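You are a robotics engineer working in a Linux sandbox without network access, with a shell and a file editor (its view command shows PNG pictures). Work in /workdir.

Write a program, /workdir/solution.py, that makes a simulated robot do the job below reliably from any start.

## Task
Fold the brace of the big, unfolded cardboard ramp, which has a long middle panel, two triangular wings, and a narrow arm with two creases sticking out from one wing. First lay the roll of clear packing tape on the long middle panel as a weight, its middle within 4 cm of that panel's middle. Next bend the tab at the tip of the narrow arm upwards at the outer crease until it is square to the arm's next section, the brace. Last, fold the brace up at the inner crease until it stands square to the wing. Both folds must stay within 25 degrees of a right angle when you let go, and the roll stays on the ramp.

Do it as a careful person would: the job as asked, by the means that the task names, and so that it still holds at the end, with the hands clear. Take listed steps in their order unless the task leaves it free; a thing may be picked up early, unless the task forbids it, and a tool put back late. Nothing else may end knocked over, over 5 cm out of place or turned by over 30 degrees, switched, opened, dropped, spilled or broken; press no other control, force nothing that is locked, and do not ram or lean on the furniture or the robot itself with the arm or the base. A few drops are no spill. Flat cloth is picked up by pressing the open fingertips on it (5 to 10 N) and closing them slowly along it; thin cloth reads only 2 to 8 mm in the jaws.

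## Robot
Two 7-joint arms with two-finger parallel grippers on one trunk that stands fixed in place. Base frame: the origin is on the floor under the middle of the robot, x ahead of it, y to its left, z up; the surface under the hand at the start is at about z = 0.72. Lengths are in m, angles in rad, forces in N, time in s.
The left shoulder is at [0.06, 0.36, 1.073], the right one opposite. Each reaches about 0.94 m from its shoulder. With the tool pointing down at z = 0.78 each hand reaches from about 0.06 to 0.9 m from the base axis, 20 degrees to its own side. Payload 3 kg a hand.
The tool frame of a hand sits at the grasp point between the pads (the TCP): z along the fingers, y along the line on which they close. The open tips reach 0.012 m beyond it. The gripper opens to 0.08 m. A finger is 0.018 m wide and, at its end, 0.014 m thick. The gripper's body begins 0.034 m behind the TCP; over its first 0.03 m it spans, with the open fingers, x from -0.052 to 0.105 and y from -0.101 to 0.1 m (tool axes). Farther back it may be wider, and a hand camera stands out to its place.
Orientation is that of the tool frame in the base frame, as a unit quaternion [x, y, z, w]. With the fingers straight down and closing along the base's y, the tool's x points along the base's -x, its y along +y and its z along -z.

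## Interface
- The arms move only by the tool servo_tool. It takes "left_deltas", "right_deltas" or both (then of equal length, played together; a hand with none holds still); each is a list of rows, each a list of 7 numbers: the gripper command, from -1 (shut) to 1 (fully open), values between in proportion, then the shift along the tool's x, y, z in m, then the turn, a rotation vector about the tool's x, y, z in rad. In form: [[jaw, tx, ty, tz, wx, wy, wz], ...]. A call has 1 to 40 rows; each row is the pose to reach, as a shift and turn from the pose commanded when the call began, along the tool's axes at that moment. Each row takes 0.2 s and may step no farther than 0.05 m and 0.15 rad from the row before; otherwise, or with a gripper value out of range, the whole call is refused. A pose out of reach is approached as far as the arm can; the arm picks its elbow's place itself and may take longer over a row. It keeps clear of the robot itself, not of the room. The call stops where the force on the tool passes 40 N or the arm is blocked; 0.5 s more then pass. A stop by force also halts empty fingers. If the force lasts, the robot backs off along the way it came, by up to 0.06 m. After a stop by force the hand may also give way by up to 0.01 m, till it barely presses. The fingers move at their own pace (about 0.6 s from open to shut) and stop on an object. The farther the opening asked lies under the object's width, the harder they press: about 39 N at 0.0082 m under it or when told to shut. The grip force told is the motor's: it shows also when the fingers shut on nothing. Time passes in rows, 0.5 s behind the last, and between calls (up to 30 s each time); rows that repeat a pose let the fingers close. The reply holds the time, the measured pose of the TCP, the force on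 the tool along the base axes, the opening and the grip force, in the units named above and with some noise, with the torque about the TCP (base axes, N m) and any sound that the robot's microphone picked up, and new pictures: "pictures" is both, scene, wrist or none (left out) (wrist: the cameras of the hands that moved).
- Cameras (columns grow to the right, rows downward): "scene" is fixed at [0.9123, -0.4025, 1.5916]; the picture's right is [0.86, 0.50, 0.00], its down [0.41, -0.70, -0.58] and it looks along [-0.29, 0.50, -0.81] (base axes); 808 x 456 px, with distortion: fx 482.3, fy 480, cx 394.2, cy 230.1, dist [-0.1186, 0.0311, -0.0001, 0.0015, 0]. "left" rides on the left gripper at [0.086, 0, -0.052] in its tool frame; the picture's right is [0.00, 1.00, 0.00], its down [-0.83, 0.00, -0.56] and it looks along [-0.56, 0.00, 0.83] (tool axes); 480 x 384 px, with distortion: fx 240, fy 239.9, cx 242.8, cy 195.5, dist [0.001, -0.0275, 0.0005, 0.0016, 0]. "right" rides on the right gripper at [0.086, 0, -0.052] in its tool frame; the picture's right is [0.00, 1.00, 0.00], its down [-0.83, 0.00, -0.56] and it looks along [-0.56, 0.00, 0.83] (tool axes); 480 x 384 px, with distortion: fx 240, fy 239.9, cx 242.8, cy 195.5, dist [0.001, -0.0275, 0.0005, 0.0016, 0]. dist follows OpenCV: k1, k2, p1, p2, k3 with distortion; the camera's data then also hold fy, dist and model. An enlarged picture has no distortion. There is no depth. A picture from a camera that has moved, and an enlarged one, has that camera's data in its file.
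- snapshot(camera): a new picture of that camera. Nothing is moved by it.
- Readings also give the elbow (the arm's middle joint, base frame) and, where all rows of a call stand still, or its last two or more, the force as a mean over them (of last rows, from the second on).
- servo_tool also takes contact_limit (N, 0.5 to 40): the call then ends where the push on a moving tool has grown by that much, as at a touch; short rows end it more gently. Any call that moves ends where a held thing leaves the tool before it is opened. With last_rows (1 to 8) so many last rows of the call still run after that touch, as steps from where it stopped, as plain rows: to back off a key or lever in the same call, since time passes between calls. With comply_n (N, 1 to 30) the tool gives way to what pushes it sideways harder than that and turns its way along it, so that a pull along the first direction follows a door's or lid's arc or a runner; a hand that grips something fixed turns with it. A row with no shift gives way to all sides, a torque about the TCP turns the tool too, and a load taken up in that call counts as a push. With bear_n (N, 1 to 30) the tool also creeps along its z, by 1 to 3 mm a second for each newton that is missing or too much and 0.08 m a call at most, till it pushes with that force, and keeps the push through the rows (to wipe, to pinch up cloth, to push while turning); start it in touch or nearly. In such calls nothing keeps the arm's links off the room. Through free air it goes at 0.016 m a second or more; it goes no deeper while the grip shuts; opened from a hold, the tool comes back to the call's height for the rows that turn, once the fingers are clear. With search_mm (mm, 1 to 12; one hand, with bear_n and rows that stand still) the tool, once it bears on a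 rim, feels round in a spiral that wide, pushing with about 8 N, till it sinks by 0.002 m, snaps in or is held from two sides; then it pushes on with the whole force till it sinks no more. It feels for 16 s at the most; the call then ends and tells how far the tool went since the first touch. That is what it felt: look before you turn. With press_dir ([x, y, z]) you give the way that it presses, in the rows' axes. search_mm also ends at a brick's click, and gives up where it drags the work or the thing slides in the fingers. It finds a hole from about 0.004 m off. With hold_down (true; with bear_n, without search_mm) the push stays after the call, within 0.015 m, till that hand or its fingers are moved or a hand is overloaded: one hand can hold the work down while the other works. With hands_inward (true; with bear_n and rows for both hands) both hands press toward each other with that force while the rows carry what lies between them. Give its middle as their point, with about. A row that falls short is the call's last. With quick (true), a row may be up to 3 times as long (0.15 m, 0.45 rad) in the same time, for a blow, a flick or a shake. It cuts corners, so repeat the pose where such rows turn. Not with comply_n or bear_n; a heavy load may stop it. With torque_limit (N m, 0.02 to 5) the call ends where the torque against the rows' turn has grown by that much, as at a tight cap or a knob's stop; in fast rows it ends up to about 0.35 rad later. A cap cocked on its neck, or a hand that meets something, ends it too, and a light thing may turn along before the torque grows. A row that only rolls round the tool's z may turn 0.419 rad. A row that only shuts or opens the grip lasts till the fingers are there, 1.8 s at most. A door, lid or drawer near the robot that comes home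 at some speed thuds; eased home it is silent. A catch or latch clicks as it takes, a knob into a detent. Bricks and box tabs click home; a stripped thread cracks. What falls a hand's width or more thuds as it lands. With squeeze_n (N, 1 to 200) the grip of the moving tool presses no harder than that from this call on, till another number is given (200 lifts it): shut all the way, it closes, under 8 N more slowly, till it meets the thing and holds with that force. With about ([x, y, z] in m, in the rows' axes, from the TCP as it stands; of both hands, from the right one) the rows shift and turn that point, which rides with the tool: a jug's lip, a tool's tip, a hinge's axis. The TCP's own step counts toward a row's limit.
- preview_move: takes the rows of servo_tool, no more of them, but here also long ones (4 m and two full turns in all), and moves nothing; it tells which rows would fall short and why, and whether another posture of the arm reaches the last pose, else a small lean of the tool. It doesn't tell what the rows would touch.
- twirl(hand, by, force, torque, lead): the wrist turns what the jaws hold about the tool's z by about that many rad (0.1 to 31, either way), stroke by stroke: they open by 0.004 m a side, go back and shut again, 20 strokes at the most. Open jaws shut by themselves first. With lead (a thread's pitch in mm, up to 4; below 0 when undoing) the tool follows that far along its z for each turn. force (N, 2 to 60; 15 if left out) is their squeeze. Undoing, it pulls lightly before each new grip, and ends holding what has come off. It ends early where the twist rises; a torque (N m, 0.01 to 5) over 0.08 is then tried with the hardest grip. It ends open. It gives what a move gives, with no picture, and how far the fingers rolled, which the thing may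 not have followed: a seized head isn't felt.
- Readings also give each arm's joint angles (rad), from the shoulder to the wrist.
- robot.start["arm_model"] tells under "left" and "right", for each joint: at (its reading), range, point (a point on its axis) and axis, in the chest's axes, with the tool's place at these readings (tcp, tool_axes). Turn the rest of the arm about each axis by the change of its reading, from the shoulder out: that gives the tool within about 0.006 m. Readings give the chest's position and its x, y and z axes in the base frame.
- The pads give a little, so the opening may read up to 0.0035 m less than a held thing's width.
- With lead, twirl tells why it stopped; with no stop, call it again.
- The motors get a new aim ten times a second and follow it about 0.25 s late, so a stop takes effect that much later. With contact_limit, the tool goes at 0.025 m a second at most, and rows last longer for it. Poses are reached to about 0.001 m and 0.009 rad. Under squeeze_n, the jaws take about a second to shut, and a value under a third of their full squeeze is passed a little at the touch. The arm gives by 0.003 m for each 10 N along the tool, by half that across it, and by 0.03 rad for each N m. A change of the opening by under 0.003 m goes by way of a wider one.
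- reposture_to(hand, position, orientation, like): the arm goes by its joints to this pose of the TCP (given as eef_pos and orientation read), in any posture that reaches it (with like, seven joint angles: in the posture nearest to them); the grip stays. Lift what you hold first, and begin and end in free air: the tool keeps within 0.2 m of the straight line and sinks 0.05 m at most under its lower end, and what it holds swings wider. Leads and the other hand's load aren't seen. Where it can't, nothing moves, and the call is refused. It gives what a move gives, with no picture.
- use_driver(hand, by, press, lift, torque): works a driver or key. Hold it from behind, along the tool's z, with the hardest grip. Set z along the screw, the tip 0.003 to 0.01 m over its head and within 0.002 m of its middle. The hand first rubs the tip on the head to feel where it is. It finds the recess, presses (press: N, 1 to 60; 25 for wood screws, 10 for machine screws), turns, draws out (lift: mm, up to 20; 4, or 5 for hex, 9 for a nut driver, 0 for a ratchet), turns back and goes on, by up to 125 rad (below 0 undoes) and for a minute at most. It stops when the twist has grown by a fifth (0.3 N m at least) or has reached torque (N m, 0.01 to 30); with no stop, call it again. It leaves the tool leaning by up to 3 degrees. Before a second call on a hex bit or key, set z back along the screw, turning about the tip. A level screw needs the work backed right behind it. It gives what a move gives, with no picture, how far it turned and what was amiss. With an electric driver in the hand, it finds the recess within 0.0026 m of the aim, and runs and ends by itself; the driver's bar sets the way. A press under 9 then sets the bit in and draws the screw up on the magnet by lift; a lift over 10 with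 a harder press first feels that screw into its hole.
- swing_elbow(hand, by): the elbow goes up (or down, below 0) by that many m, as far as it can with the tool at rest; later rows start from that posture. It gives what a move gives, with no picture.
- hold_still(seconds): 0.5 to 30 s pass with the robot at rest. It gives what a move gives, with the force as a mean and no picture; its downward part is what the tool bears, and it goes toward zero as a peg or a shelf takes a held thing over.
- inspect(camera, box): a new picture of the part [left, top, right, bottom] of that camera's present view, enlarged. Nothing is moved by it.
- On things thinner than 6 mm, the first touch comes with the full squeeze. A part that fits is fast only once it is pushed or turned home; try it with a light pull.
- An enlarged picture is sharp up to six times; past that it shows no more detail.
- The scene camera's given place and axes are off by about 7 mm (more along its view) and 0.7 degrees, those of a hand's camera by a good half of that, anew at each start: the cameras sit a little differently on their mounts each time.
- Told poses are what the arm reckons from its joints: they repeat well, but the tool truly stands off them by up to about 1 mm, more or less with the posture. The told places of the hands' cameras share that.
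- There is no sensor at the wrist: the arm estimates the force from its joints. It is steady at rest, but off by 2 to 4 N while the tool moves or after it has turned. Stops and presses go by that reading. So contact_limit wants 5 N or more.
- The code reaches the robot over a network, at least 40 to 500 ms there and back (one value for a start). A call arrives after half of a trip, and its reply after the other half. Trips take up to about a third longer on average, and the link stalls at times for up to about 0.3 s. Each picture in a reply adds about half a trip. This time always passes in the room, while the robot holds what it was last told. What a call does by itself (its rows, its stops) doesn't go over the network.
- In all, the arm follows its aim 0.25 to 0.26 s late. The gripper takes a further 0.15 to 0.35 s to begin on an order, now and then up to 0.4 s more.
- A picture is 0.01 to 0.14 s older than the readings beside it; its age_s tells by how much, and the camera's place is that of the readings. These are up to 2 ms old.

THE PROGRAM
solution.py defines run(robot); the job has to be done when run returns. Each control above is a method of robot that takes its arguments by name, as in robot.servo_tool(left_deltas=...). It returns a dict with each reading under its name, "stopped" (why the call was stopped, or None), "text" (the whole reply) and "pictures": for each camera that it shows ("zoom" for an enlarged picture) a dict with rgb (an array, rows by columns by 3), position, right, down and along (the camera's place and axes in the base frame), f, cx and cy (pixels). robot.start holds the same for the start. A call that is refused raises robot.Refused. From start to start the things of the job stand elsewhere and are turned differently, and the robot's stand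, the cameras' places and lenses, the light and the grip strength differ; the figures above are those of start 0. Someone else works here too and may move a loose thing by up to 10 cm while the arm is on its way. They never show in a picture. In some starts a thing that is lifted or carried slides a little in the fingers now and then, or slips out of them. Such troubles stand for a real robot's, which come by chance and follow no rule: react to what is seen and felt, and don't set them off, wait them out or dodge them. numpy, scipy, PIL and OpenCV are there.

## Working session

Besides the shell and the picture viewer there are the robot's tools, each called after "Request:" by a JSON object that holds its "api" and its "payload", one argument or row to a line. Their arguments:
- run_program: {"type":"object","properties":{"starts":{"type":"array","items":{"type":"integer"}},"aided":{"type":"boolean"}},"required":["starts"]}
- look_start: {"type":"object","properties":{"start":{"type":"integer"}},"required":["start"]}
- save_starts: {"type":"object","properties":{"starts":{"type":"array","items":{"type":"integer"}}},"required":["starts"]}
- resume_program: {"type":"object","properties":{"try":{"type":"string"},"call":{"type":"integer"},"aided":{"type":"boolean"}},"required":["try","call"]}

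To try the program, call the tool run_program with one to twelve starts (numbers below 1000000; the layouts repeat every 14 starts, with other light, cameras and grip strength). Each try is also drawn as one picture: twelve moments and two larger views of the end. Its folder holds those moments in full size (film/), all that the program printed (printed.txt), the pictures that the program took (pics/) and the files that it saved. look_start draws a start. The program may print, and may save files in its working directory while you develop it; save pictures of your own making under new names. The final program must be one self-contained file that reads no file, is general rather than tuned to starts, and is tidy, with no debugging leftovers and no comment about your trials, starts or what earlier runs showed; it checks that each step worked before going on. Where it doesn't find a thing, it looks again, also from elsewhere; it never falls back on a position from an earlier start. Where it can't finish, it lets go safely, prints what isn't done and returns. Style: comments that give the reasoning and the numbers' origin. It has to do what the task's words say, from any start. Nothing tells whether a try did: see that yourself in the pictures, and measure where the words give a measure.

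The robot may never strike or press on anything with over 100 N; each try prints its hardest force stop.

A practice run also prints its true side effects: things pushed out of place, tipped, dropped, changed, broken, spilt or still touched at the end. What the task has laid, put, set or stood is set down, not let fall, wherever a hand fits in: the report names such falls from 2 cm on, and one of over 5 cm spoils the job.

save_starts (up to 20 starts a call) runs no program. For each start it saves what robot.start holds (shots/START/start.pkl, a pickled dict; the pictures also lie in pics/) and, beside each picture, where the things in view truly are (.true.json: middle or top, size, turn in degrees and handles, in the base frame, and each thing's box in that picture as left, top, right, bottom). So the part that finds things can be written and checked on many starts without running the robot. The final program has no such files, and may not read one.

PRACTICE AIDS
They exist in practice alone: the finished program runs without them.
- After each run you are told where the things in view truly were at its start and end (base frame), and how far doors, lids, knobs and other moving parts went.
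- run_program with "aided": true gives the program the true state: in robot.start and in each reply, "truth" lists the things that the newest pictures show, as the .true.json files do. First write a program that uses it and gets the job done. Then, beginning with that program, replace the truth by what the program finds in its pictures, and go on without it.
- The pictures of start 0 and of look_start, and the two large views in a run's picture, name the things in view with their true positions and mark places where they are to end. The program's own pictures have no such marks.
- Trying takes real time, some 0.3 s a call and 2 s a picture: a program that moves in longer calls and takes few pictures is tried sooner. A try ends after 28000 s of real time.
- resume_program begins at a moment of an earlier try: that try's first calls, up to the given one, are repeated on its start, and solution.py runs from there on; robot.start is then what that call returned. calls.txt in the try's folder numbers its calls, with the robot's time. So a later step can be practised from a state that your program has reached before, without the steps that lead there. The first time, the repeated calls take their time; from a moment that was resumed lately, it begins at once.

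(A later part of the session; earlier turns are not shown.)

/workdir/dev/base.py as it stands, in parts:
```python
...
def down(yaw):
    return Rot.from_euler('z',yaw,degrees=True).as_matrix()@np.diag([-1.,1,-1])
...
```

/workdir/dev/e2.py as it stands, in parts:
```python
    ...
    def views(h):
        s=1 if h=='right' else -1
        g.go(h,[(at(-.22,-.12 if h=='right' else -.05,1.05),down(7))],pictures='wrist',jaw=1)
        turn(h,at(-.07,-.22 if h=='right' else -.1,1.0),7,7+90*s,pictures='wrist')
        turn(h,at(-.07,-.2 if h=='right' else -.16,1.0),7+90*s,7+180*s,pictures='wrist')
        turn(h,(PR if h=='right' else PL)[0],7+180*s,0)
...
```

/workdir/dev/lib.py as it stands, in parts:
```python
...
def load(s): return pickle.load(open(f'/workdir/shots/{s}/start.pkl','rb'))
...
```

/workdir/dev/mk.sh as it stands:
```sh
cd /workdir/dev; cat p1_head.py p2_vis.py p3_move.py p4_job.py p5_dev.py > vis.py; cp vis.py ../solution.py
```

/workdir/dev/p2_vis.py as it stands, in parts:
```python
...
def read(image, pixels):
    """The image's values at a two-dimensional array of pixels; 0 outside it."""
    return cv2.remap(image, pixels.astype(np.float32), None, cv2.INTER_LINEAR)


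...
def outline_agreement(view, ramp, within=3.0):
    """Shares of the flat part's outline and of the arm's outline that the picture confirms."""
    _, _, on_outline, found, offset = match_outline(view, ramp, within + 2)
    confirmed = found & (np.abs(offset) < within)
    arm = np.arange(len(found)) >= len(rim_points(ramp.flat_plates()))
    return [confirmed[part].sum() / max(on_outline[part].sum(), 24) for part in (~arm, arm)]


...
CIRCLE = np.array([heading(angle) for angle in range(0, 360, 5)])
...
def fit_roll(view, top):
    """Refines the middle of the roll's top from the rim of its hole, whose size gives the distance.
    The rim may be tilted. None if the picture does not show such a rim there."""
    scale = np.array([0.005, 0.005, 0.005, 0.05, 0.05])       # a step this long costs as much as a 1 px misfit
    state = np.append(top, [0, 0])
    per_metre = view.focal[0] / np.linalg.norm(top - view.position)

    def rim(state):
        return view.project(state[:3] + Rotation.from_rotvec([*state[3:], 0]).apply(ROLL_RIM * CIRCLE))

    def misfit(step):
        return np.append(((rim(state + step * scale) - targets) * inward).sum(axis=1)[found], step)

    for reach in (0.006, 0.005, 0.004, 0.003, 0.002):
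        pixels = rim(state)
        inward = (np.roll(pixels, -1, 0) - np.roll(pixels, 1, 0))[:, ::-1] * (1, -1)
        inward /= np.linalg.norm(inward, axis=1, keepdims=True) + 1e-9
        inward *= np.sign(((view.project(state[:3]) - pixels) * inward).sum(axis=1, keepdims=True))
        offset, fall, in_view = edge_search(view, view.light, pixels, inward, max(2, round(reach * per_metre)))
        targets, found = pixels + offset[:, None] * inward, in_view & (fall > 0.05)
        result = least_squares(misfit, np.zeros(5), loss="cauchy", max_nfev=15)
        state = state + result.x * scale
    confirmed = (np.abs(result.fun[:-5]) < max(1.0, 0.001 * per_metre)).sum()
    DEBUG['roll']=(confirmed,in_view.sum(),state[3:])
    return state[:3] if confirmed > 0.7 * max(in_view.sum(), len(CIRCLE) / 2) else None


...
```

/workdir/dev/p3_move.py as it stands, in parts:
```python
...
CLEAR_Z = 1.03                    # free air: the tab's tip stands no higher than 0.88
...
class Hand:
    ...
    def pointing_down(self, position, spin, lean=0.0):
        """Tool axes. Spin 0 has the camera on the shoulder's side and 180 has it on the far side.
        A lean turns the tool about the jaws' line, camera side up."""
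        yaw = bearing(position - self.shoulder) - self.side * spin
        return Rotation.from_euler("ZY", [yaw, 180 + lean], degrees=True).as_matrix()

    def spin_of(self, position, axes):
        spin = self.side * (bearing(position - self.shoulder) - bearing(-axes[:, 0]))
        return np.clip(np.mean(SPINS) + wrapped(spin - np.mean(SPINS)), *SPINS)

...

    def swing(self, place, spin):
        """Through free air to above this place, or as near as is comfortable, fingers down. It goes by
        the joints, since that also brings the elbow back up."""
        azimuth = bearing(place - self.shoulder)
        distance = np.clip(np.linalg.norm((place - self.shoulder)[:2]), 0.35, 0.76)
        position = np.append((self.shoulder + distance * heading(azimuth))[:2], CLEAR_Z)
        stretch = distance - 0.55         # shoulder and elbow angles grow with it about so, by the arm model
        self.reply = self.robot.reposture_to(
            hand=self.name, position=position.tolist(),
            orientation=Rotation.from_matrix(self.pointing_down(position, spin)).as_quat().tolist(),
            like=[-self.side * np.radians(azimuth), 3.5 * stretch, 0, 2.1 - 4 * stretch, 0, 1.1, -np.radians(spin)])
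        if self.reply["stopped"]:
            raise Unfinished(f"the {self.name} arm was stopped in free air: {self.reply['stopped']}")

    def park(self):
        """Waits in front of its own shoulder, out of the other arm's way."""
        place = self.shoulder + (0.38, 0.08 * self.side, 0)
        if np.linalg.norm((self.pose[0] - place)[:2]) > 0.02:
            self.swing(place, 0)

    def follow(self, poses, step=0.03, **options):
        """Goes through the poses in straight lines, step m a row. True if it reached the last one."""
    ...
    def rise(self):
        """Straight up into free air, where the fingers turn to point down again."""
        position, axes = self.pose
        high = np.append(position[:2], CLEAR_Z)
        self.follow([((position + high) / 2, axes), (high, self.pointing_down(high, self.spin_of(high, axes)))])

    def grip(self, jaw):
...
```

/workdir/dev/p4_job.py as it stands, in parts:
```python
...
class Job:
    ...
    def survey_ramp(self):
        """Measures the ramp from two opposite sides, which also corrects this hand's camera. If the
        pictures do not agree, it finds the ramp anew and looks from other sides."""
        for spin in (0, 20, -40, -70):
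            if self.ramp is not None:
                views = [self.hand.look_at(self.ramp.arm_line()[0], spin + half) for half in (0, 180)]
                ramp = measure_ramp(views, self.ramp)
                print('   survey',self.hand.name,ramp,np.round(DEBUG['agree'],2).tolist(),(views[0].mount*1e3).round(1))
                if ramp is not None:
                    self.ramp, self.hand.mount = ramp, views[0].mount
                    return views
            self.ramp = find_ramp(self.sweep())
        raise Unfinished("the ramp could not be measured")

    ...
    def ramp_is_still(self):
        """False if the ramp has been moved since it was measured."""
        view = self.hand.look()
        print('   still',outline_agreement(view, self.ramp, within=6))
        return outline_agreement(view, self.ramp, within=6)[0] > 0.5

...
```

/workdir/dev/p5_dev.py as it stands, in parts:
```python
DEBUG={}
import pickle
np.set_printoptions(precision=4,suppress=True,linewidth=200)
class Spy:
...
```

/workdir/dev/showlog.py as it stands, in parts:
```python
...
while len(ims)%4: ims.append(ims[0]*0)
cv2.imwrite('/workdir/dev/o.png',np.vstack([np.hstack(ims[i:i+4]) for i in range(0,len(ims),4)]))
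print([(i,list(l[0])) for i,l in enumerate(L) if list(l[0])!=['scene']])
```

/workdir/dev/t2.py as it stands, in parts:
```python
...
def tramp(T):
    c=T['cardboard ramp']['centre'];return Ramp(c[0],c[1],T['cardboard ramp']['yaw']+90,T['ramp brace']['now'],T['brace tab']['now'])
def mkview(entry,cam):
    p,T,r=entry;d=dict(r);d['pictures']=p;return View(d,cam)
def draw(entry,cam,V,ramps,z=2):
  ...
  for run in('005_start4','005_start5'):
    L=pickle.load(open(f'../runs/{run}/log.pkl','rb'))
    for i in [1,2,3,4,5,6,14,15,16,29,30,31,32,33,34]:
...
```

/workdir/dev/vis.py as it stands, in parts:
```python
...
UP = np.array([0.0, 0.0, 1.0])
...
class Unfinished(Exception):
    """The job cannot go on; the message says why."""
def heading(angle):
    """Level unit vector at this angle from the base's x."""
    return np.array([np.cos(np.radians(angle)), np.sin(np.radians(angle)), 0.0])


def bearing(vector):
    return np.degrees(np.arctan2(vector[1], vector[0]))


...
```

```bash
cd /workdir; cut -c1-190 runs/007_start8/trace.txt | sed 's/np.float64//g'
```

```text
      #0 pic0 TRUTH [0.755, 0.162, 0.736] 7.0 br 16.8 tab 24.0 wing 0.0 roll [0.896, -0.202, 0.744] 0 tail None
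      #1 repos right t2 [0.4406, -0.4399, 1.0297] [-0.3 -0.4  0.1  2.6  0.1  0.9 -0.1] w 0.08 F [-1.1, -1.5, 1.0] 
      #2 repos left t5 [0.5549, 0.0068, 1.0303] [ 0.6  0.2  0.   1.9 -0.   1.   0. ] w 0.08 F [0.2, -1.1, -1.6] 
      #3 pic1 TRUTH [0.755, 0.162, 0.736] 7.0 br 16.8 tab 24.0 wing 0.0 roll [0.896, -0.202, 0.744] 0 tail None
      #4 repos left t12 [0.6783, -0.082, 1.0297] [ 0.5  0.8  0.2  1.  -0.2  1.3 -3.1] w 0.08 F [0.5, -1.9, -2.1] 
      #5 pic2 TRUTH [0.755, 0.162, 0.736] 7.0 br 16.8 tab 24.0 wing 0.0 roll [0.896, -0.202, 0.744] 0 tail 0.0
   survey left Ramp(x=(0.7551584701986158), y=(0.16171936681547666), yaw=(6.827249102404654), brace=(18.151095582430813), tab=(22.1335040444
      #6 repos left t18 [0.4404, 0.4401, 1.0297] [-0.3 -0.4  0.1  2.6  0.1  0.9 -0. ] w 0.08 F [1.1, -2.0, -0.5] 
      #7 repos right t21 [0.547, -0.0676, 1.0299] [ 0.6  0.1 -0.   2.   0.   1.  -0. ] w 0.08 F [-0.7, 2.0, 1.7] 
      #8 pic3 TRUTH [0.755, 0.162, 0.736] 7.0 br 16.8 tab 24.0 wing 0.0 roll [0.896, -0.202, 0.744] 0 tail 0.0
      #9 repos right t28 [0.6838, 0.0151, 1.0296] [ 0.4  0.6  0.2  1.3 -0.1  1.2 -3.1] w 0.08 F [0.8, 2.5, -0.5] 
      #10 pic4 TRUTH [0.755, 0.162, 0.736] 7.0 br 16.8 tab 24.0 wing 0.0 roll [0.896, -0.202, 0.744] 0 tail 0.0
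   survey right Ramp(x=(0.7559472797766454), y=(0.16071856625091488), yaw=(6.743374664826093), brace=(17.486399970514075), tab=(23.601535272
      #11 pic5 TRUTH [0.755, 0.162, 0.736] 7.0 br 16.8 tab 24.0 wing 0.0 roll [0.896, -0.202, 0.744] 0 tail 0.0
      #12 repos right t35 [0.8087, -0.2313, 1.0304] [ 0.2  0.8 -0.   1.   0.   1.3 -0. ] w 0.08 F [-0.7, 1.8, -0.6] 
      #13 pic6 TRUTH [0.755, 0.162, 0.736] 7.0 br 16.8 tab 24.0 wing 0.0 roll [0.896, -0.202, 0.744] 0 tail 0.0
   roll [ 0.906 -0.214  0.768] [ 0.8982 -0.204   0.7646] (np.int64(72), np.int64(72), array([-0.0345, -0.0181]))
Roll 39.1 cm from the panel's middle, tab at 24, brace at 17 degrees.
   grip right 145 25 1 (0.0, 0.0) ((0.06879517347889284), (0.01607643740455411))
      #14 repos right t41 [0.8128, -0.2542, 1.0305] [ 0.1  0.8  0.   1.  -0.   1.3 -2.5] w 0.08 F [1.0, 2.7, 1.4] 
      #15 servo right t44 [0.8793, -0.2458, 0.8235] [ 0.2  1.1 -0.1  1.1 -0.3  0.6 -2.3] w 0.048 F [0.8, 3.3, -1.2] 
      #16 pic7 TRUTH [0.755, 0.162, 0.736] 7.0 br 16.8 tab 24.0 wing 0.0 roll [0.896, -0.202, 0.744] 0 tail 0.0
   hover [ 0.8982 -0.1996  0.7673] (np.int64(52), np.int64(52), array([-0.0174,  0.0038]))
      #17 servo right t46 [0.8791, -0.2399, 0.8011] [ 0.3  1.1 -0.1  1.1 -0.3  0.6 -2.3] w 0.048 F [0.1, 3.2, -0.1] 
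      #18 servo right t50 [0.8804, -0.2411, 0.7566] [ 0.2  1.2 -0.1  1.  -0.3  0.5 -2.3] w 0.048 F [2.3, -0.6, -0.7] 
      #19 servo right t52 [0.8803, -0.2412, 0.7564] [ 0.2  1.2 -0.1  1.  -0.3  0.5 -2.3] w 0.0154 F [0.6, -0.7, -0.1] 
      #20 servo right t54 [0.8792, -0.2409, 0.7971] [ 0.2  1.1 -0.1  1.1 -0.3  0.6 -2.3] w 0.0154 F [1.9, 0.6, -0.9] 
      #21 pic8 TRUTH [0.755, 0.162, 0.736] 7.0 br 16.8 tab 24.0 wing 0.0 roll [0.9, -0.203, 0.785] 0 tail -0.5
   held [ 0.8982 -0.1996  0.808 ] [ 0.9025 -0.2     0.8073] (np.int64(27), np.int64(27), array([0.0104, 0.0056]))
      #22 servo right t60 [0.7565, 0.1151, 0.7972] [ 0.7  1.2 -0.2  1.  -0.2  0.6 -2.4] w 0.0154 F [2.0, 0.3, -1.4] 
      #23 servo right t63 [0.7568, 0.1148, 0.7748] [ 0.7  1.3 -0.2  0.9 -0.2  0.6 -2.4] w 0.0154 F [-0.4, 1.0, 0.1] stopped in row 13 (right hand): the force on the tool changed by as much a
      #24 servo right t65 [0.756, 0.1154, 0.7745] [ 0.7  1.3 -0.2  0.9 -0.2  0.6 -2.4] w 0.0483 F [-1.0, 0.4, 0.5] 
      #25 servo right t68 [0.7549, 0.1136, 0.9609] [ 0.6  1.2 -0.1  0.6 -0.1  1.2 -2.5] w 0.0483 F [-0.8, 0.3, -0.2] 
      #26 repos right t72 [0.5474, -0.0682, 1.0306] [ 0.6  0.1 -0.1  2.   0.   1.  -0. ] w 0.0483 F [-0.6, -1.3, 0.7] 
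      #27 servo right t75 [0.5475, -0.0681, 1.0305] [ 0.6  0.1 -0.1  2.   0.   1.  -0. ] w 0.08 F [-1.1, -1.4, 0.2] 
      #28 pic9 TRUTH [0.755, 0.162, 0.736] 7.0 br 16.7 tab 23.9 wing 0.0 roll [0.758, 0.158, 0.762] 0 tail -0.5
      #29 repos right t80 [0.6849, 0.0145, 1.0294] [ 0.4  0.6  0.1  1.3 -0.1  1.2 -3.1] w 0.08 F [-1.4, -0.2, -0.8] 
      #30 pic10 TRUTH [0.755, 0.162, 0.736] 7.0 br 16.7 tab 23.9 wing 0.0 roll [0.758, 0.158, 0.762] 0 tail -0.5
   survey right Ramp(x=(0.7560097010586841), y=(0.1603502675466176), yaw=(6.778650087265924), brace=(17.547456998338472), tab=(23.4564381537
      #31 pic11 TRUTH [0.755, 0.162, 0.736] 7.0 br 16.7 tab 23.9 wing 0.0 roll [0.758, 0.158, 0.762] 0 tail -0.5
      #32 repos right t88 [0.6802, 0.0793, 1.0299] [ 0.6  0.8 -0.   1.   0.   1.3 -0. ] w 0.08 F [-1.7, -2.3, 0.9] 
      #33 pic12 TRUTH [0.755, 0.162, 0.736] 7.0 br 16.7 tab 23.9 wing 0.0 roll [0.758, 0.158, 0.762] 0 tail -0.5
   roll [0.772 0.144 0.786] [0.7599 0.1572 0.7844] (np.int64(65), np.int64(72), array([-0.0398, -0.0483]))
Roll 0.5 cm from the panel's middle, tab at 23, brace at 18 degrees.
      #34 repos right t92 [0.6359, -0.2777, 1.0303] [ 0.3  0.1 -0.1  2.   0.   1.  -0.1] w 0.08 F [-2.0, -1.3, 0.5] 
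      #35 servo right t95 [0.6299, -0.2249, 0.8584] [-0.1  0.6  0.1  1.9  0.9  1.1 -0.7] w 0.048 F [-0.6, -2.3, 1.5] 
      #36 pic13 TRUTH [0.755, 0.162, 0.736] 7.0 br 16.7 tab 23.9 wing 0.0 roll [0.758, 0.158, 0.762] 0 tail -0.5
   still [(0.9166666666666666), (0.449438202247191)]
      #37 servo right t98 [0.6245, -0.1882, 0.8274] [-0.   0.6  0.1  1.9  1.   1.  -0.8] w 0.048 F [-0.4, -0.3, -1.4] 
      #38 servo right t101 [0.6244, -0.1882, 0.8276] [-0.   0.6  0.1  1.9  1.   1.  -0.8] w 0.0029 F [-0.8, -0.6, -1.5] 
      #39 servo right t107 [0.6144, -0.0933, 0.8534] [ 0.8  0.6 -0.3  1.8 -0.1  1.   0.5] w 0.0029 F [-3.7, 0.6, -0.7] 
      #40 servo right t109 [0.6147, -0.0934, 0.8527] [ 0.8  0.6 -0.3  1.8 -0.1  1.   0.5] w 0.0477 F [-2.4, 1.1, -1.3] 
      #41 servo right t111 [0.6126, -0.0751, 0.9102] [ 0.8  0.5 -0.3  1.7 -0.1  1.1  0.5] w 0.0477 F [-1.7, 2.1, 0.3] 
      #42 servo right t113 [0.613, -0.0752, 1.0299] [ 0.7  0.3 -0.2  1.8  0.1  1.1  0.3] w 0.0477 F [-2.0, 1.1, 0.1] 
      #43 repos right t115 [0.5474, -0.0682, 1.0302] [ 0.6  0.1 -0.   2.1  0.   1.  -0. ] w 0.0477 F [-1.1, 1.3, -1.2] 
      #44 servo right t117 [0.5474, -0.0681, 1.0303] [ 0.6  0.1 -0.   2.1  0.   1.  -0. ] w 0.0795 F [-1.9, 1.3, -1.4] 
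      #45 pic14 TRUTH [0.757, 0.16, 0.736] 7.0 br 14.3 tab 93.1 wing 0.0 roll [0.76, 0.156, 0.762] 0 tail -0.5
      #46 repos right t123 [0.6848, 0.0142, 1.0302] [ 0.4  0.6  0.1  1.3 -0.1  1.2 -3.1] w 0.0795 F [-0.6, 2.6, -1.6] 
      #47 pic15 TRUTH [0.757, 0.16, 0.736] 7.0 br 14.3 tab 93.1 wing 0.0 roll [0.76, 0.156, 0.762] 0 tail -0.5
   survey right Ramp(x=(0.7590699422094359), y=(0.15991295337719827), yaw=(6.585140668715858), brace=(16.45017599419027), tab=(91.3045720768
      #48 pic16 TRUTH [0.757, 0.16, 0.736] 7.0 br 14.3 tab 93.1 wing 0.0 roll [0.76, 0.156, 0.762] 0 tail -0.5
      #49 repos right t130 [0.6804, 0.0784, 1.0297] [ 0.6  0.8  0.   1.  -0.   1.3  0. ] w 0.0795 F [-2.0, 0.0, -2.2] 
      #50 pic17 TRUTH [0.757, 0.16, 0.736] 7.0 br 14.3 tab 93.1 wing 0.0 roll [0.76, 0.156, 0.762] 0 tail -0.5
   roll [0.774 0.144 0.786] [0.763  0.1583 0.7822] (np.int64(64), np.int64(72), array([-0.0325, -0.0488]))
Roll 0.4 cm from the panel's middle, tab at 91, brace at 16 degrees.
      #51 repos right t135 [0.44, -0.4396, 1.0299] [-0.3 -0.4  0.1  2.6  0.1  1.  -0.1] w 0.0795 F [-2.3, -0.5, 0.5] 
      #52 repos left t138 [0.6126, -0.0571, 1.0303] [ 0.6  0.5  0.   1.5 -0.   1.2  0.7] w 0.08 F [-0.1, -0.3, -2.0] 
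      #53 servo left t141 [0.6143, -0.0779, 0.8987] [0.4 0.7 0.2 1.4 0.4 1.1 0.4] w 0.048 F [-0.6, 0.2, -1.0] 
      #54 pic18 TRUTH [0.757, 0.16, 0.736] 7.0 br 14.3 tab 93.1 wing 0.0 roll [0.76, 0.156, 0.762] 0 tail -0.5
   still [(0.6666666666666666), (1.0)]
      #55 servo left t145 [0.616, -0.0939, 0.8511] [0.5 0.9 0.2 1.4 0.4 1.  0.4] w 0.048 F [0.7, 0.1, 0.9] 
      #56 servo left t148 [0.6156, -0.0943, 0.8508] [0.5 0.9 0.2 1.4 0.4 1.  0.4] w 0.0029 F [1.6, 0.9, 0.1] 
      #57 servo left t154 [0.5988, 0.0552, 0.8443] [-0.3  0.9  0.6  1.8  1.1  1.2 -0.9] w 0.0029 F [1.6, -0.8, -1.3] 
      #58 servo left t156 [0.5988, 0.0553, 0.8441] [-0.3  0.9  0.6  1.8  1.1  1.2 -0.9] w 0.0482 F [1.2, -0.9, -0.8] 
      #59 servo left t158 [0.5925, 0.1147, 0.85] [-0.4  0.9  0.5  1.9  1.1  1.3 -1. ] w 0.0482 F [1.0, -1.3, 1.2] 
      #60 servo left t162 [0.5926, 0.1145, 1.0302] [ 0.   0.2  0.4  2.  -0.1  1.   0.3] w 0.0482 F [0.6, -1.1, 0.1] 
      #61 repos left t164 [0.5527, 0.0179, 1.0301] [ 0.6  0.2  0.   1.9 -0.   1.   0. ] w 0.0482 F [1.8, 0.6, -0.9] 
      #62 servo left t167 [0.5528, 0.0183, 1.0302] [ 0.6  0.2  0.   1.9 -0.   1.   0. ] w 0.08 F [1.2, -0.1, 0.0] 
      #63 pic19 TRUTH [0.758, 0.16, 0.736] 7.0 br 84.5 tab 89.6 wing 0.0 roll [0.761, 0.156, 0.762] 0 tail -0.5
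      #64 repos left t173 [0.6846, -0.0729, 1.0305] [ 0.5  0.8  0.2  1.  -0.1  1.3 -3.1] w 0.08 F [0.0, -2.3, -1.4] 
      #65 pic20 TRUTH [0.758, 0.16, 0.736] 7.0 br 84.5 tab 89.6 wing 0.0 roll [0.761, 0.156, 0.762] 0 tail -0.5
   survey left Ramp(x=(0.7588796716563283), y=(0.15938654024055468), yaw=(6.575077957715431), brace=(84.42835568227764), tab=(87.19216820817
      #66 pic21 TRUTH [0.758, 0.16, 0.736] 7.0 br 84.5 tab 89.6 wing 0.0 roll [0.761, 0.156, 0.762] 0 tail -0.5
      #67 repos left t180 [0.687, 0.175, 1.0296] [ 0.3  0.4 -0.   1.7  0.   1.1 -0. ] w 0.08 F [2.1, -0.2, 0.0] 
      #68 pic22 TRUTH [0.758, 0.16, 0.736] 7.0 br 84.5 tab 89.6 wing 0.0 roll [0.761, 0.156, 0.762] 0 tail -0.5
   roll [0.764 0.152 0.786] [0.7653 0.1562 0.7811] (np.int64(71), np.int64(72), array([ 0.0016, -0.0892]))
Roll 0.7 cm from the panel's middle, tab at 87, brace at 84 degrees.
Done.
      #69 repos left t184 [0.4403, 0.44, 1.0297] [-0.3 -0.4  0.1  2.6  0.1  0.9 -0.1] w 0.08 F [2.4, -1.0, 1.9] 
```

View /workdir/runs/007_start8/film.png

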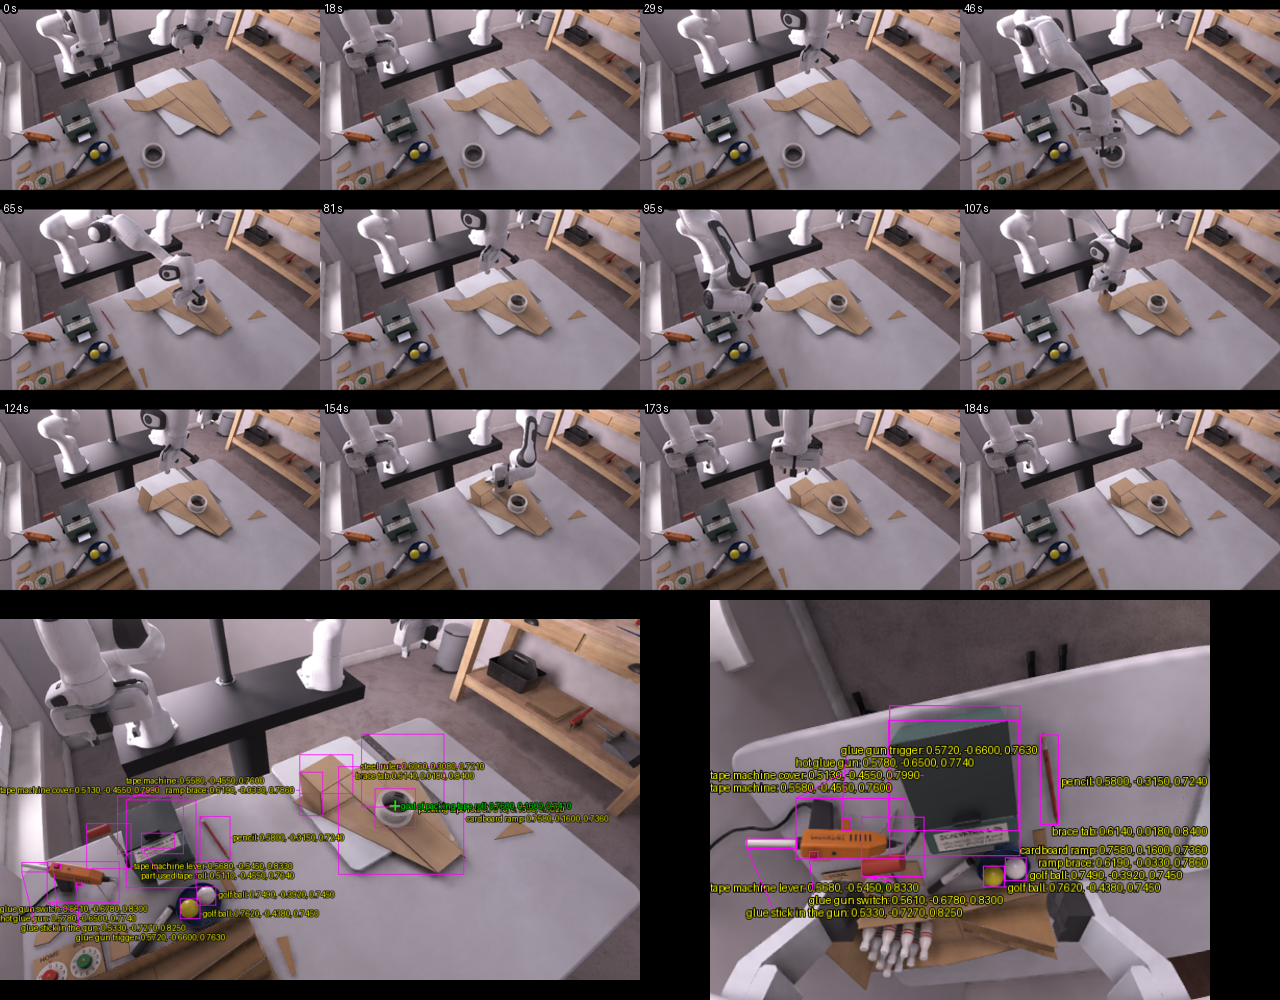

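```bash
cd /workdir/dev; cat > show.py <<'E'
# show.py run idx,idx : pictures with the mask and the true ramp / roll drawn in
from vis import *
from t2 import *
L=pickle.load(open(sys.argv[1]+'/log.pkl','rb'));ims=[]
for i in map(int,sys.argv[2].split(',')):
    cam=list(L[i][0])[0];V=mkview(L[i],cam);T=L[i][1]
    im=draw(L[i],cam,V,[tramp(T)] if T else [],z=1).copy()
    c,_=cv2.findContours((V.usable<.5).astype(np.uint8),cv2.RETR_LIST,cv2.CHAIN_APPROX_SIMPLE);cv2.drawContours(im,c,-1,(255,0,0),1)
    cv2.putText(im,f'{i} {cam}',(5,18),0,.6,(0,255,255),2);ims.append(cv2.resize(im,(480,384)) if cam=='scene' else im)
n=min(len(ims),int(sys.argv[3]) if len(sys.argv)>3 else 3)
while len(ims)%n: ims.append(ims[0]*0)
cv2.imwrite('/workdir/dev/o.png',np.vstack([np.hstack(ims[i:i+n]) for i in range(0,len(ims),n)]))
E
python3 show.py ../runs/007_start8 6,7,8,13,18,22
```

```text
(no output)
```

View /workdir/dev/o.png

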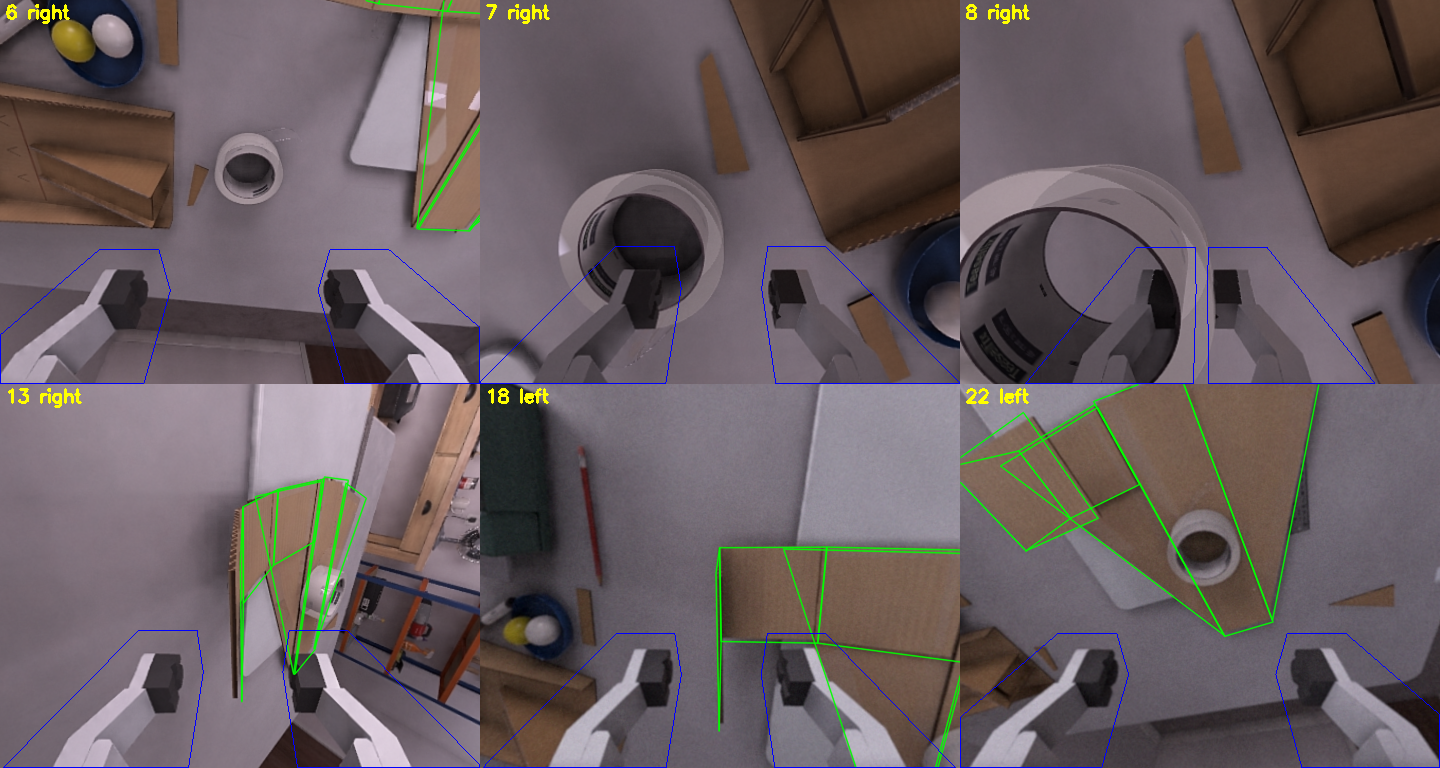

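```bash
cd /workdir/dev; python3 - <<'E'
s=open('p3_move.py').read()
a=s.index('    def swing(');b=s.index('    def park(')
s=s[:a]+'''    def above(self, place):
        """The point in free air over this place, or the nearest one that is in easy reach."""
        distance = np.clip(np.linalg.norm((place - self.shoulder)[:2]), 0.35, 0.76)
        return np.append((self.shoulder + distance * heading(bearing(place - self.shoulder)))[:2], CLEAR_Z)

    def swing(self, place, spin):
        """Through free air to above this place, fingers down. It goes by the joints, which also brings
        the elbow back up: the hinted posture is the arm model's with the elbow on top, roughly."""
        position = self.above(place)
        stretch = np.linalg.norm((position - self.shoulder)[:2]) - 0.55
        azimuth = np.radians(bearing(position - self.shoulder))
        self.reply = self.robot.reposture_to(
            hand=self.name, position=position.tolist(),
            orientation=Rotation.from_matrix(self.pointing_down(position, spin)).as_quat().tolist(),
            like=[-self.side * azimuth, 3.5 * stretch, 0, 2.1 - 4 * stretch, 0, 1.1, -np.radians(spin)])
        if self.reply["stopped"]:
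            raise Unfinished(f"the {self.name} arm was stopped in free air: {self.reply['stopped']}")

'''+s[b:]
s=s.replace('''        high = np.append(position[:2], CLEAR_Z)
        self.follow([((position + high) / 2, axes), (high, self.pointing_down(high, self.spin_of(high, axes)))])
''','''        halfway, high = position + (CLEAR_Z - position[2]) / 2 * UP, self.above(position)
        self.follow([(halfway, axes), (high, self.pointing_down(high, self.spin_of(high, axes)))])
''')
open('p3_move.py','w').write(s)
s=open('p2_vis.py').read()
s=s.replace("max(on_outline[part].sum(), 24)","max(on_outline[part].sum(), 16)")
s=s.replace("max(in_view.sum(), len(CIRCLE) / 2)","max(in_view.sum(), len(CIRCLE) / 4)")
open('p2_vis.py','w').write(s)
s=open('p4_job.py').read()
s=s.replace('''        print('   still',outline_agreement(view, self.ramp, within=6))
        return outline_agreement(view, self.ramp, within=6)[0] > 0.5''','''        print('   still',outline_agreement(view, self.ramp, within=12))
        return min(outline_agreement(view, self.ramp, within=12)) > 0.5''')
s=s.replace("print('   survey',self.hand.name,ramp,np.round(DEBUG['agree'],2).tolist(),(views[0].mount*1e3).round(1))","print('   survey',self.hand.name,ramp and np.array(astuple(ramp)),np.round(DEBUG['agree'],2).tolist(),(views[0].mount*1e3).round(1))")
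open('p4_job.py','w').write(s)
s=open('p5_dev.py').read()
s=s.replace("np.set_printoptions(precision=4,suppress=True,linewidth=200)","np.set_printoptions(precision=4,suppress=True,linewidth=200,legacy='1.25')")
open('p5_dev.py','w').write(s)
E
sh mk.sh; python3 -c "import vis"
```

```text
(no output)
```

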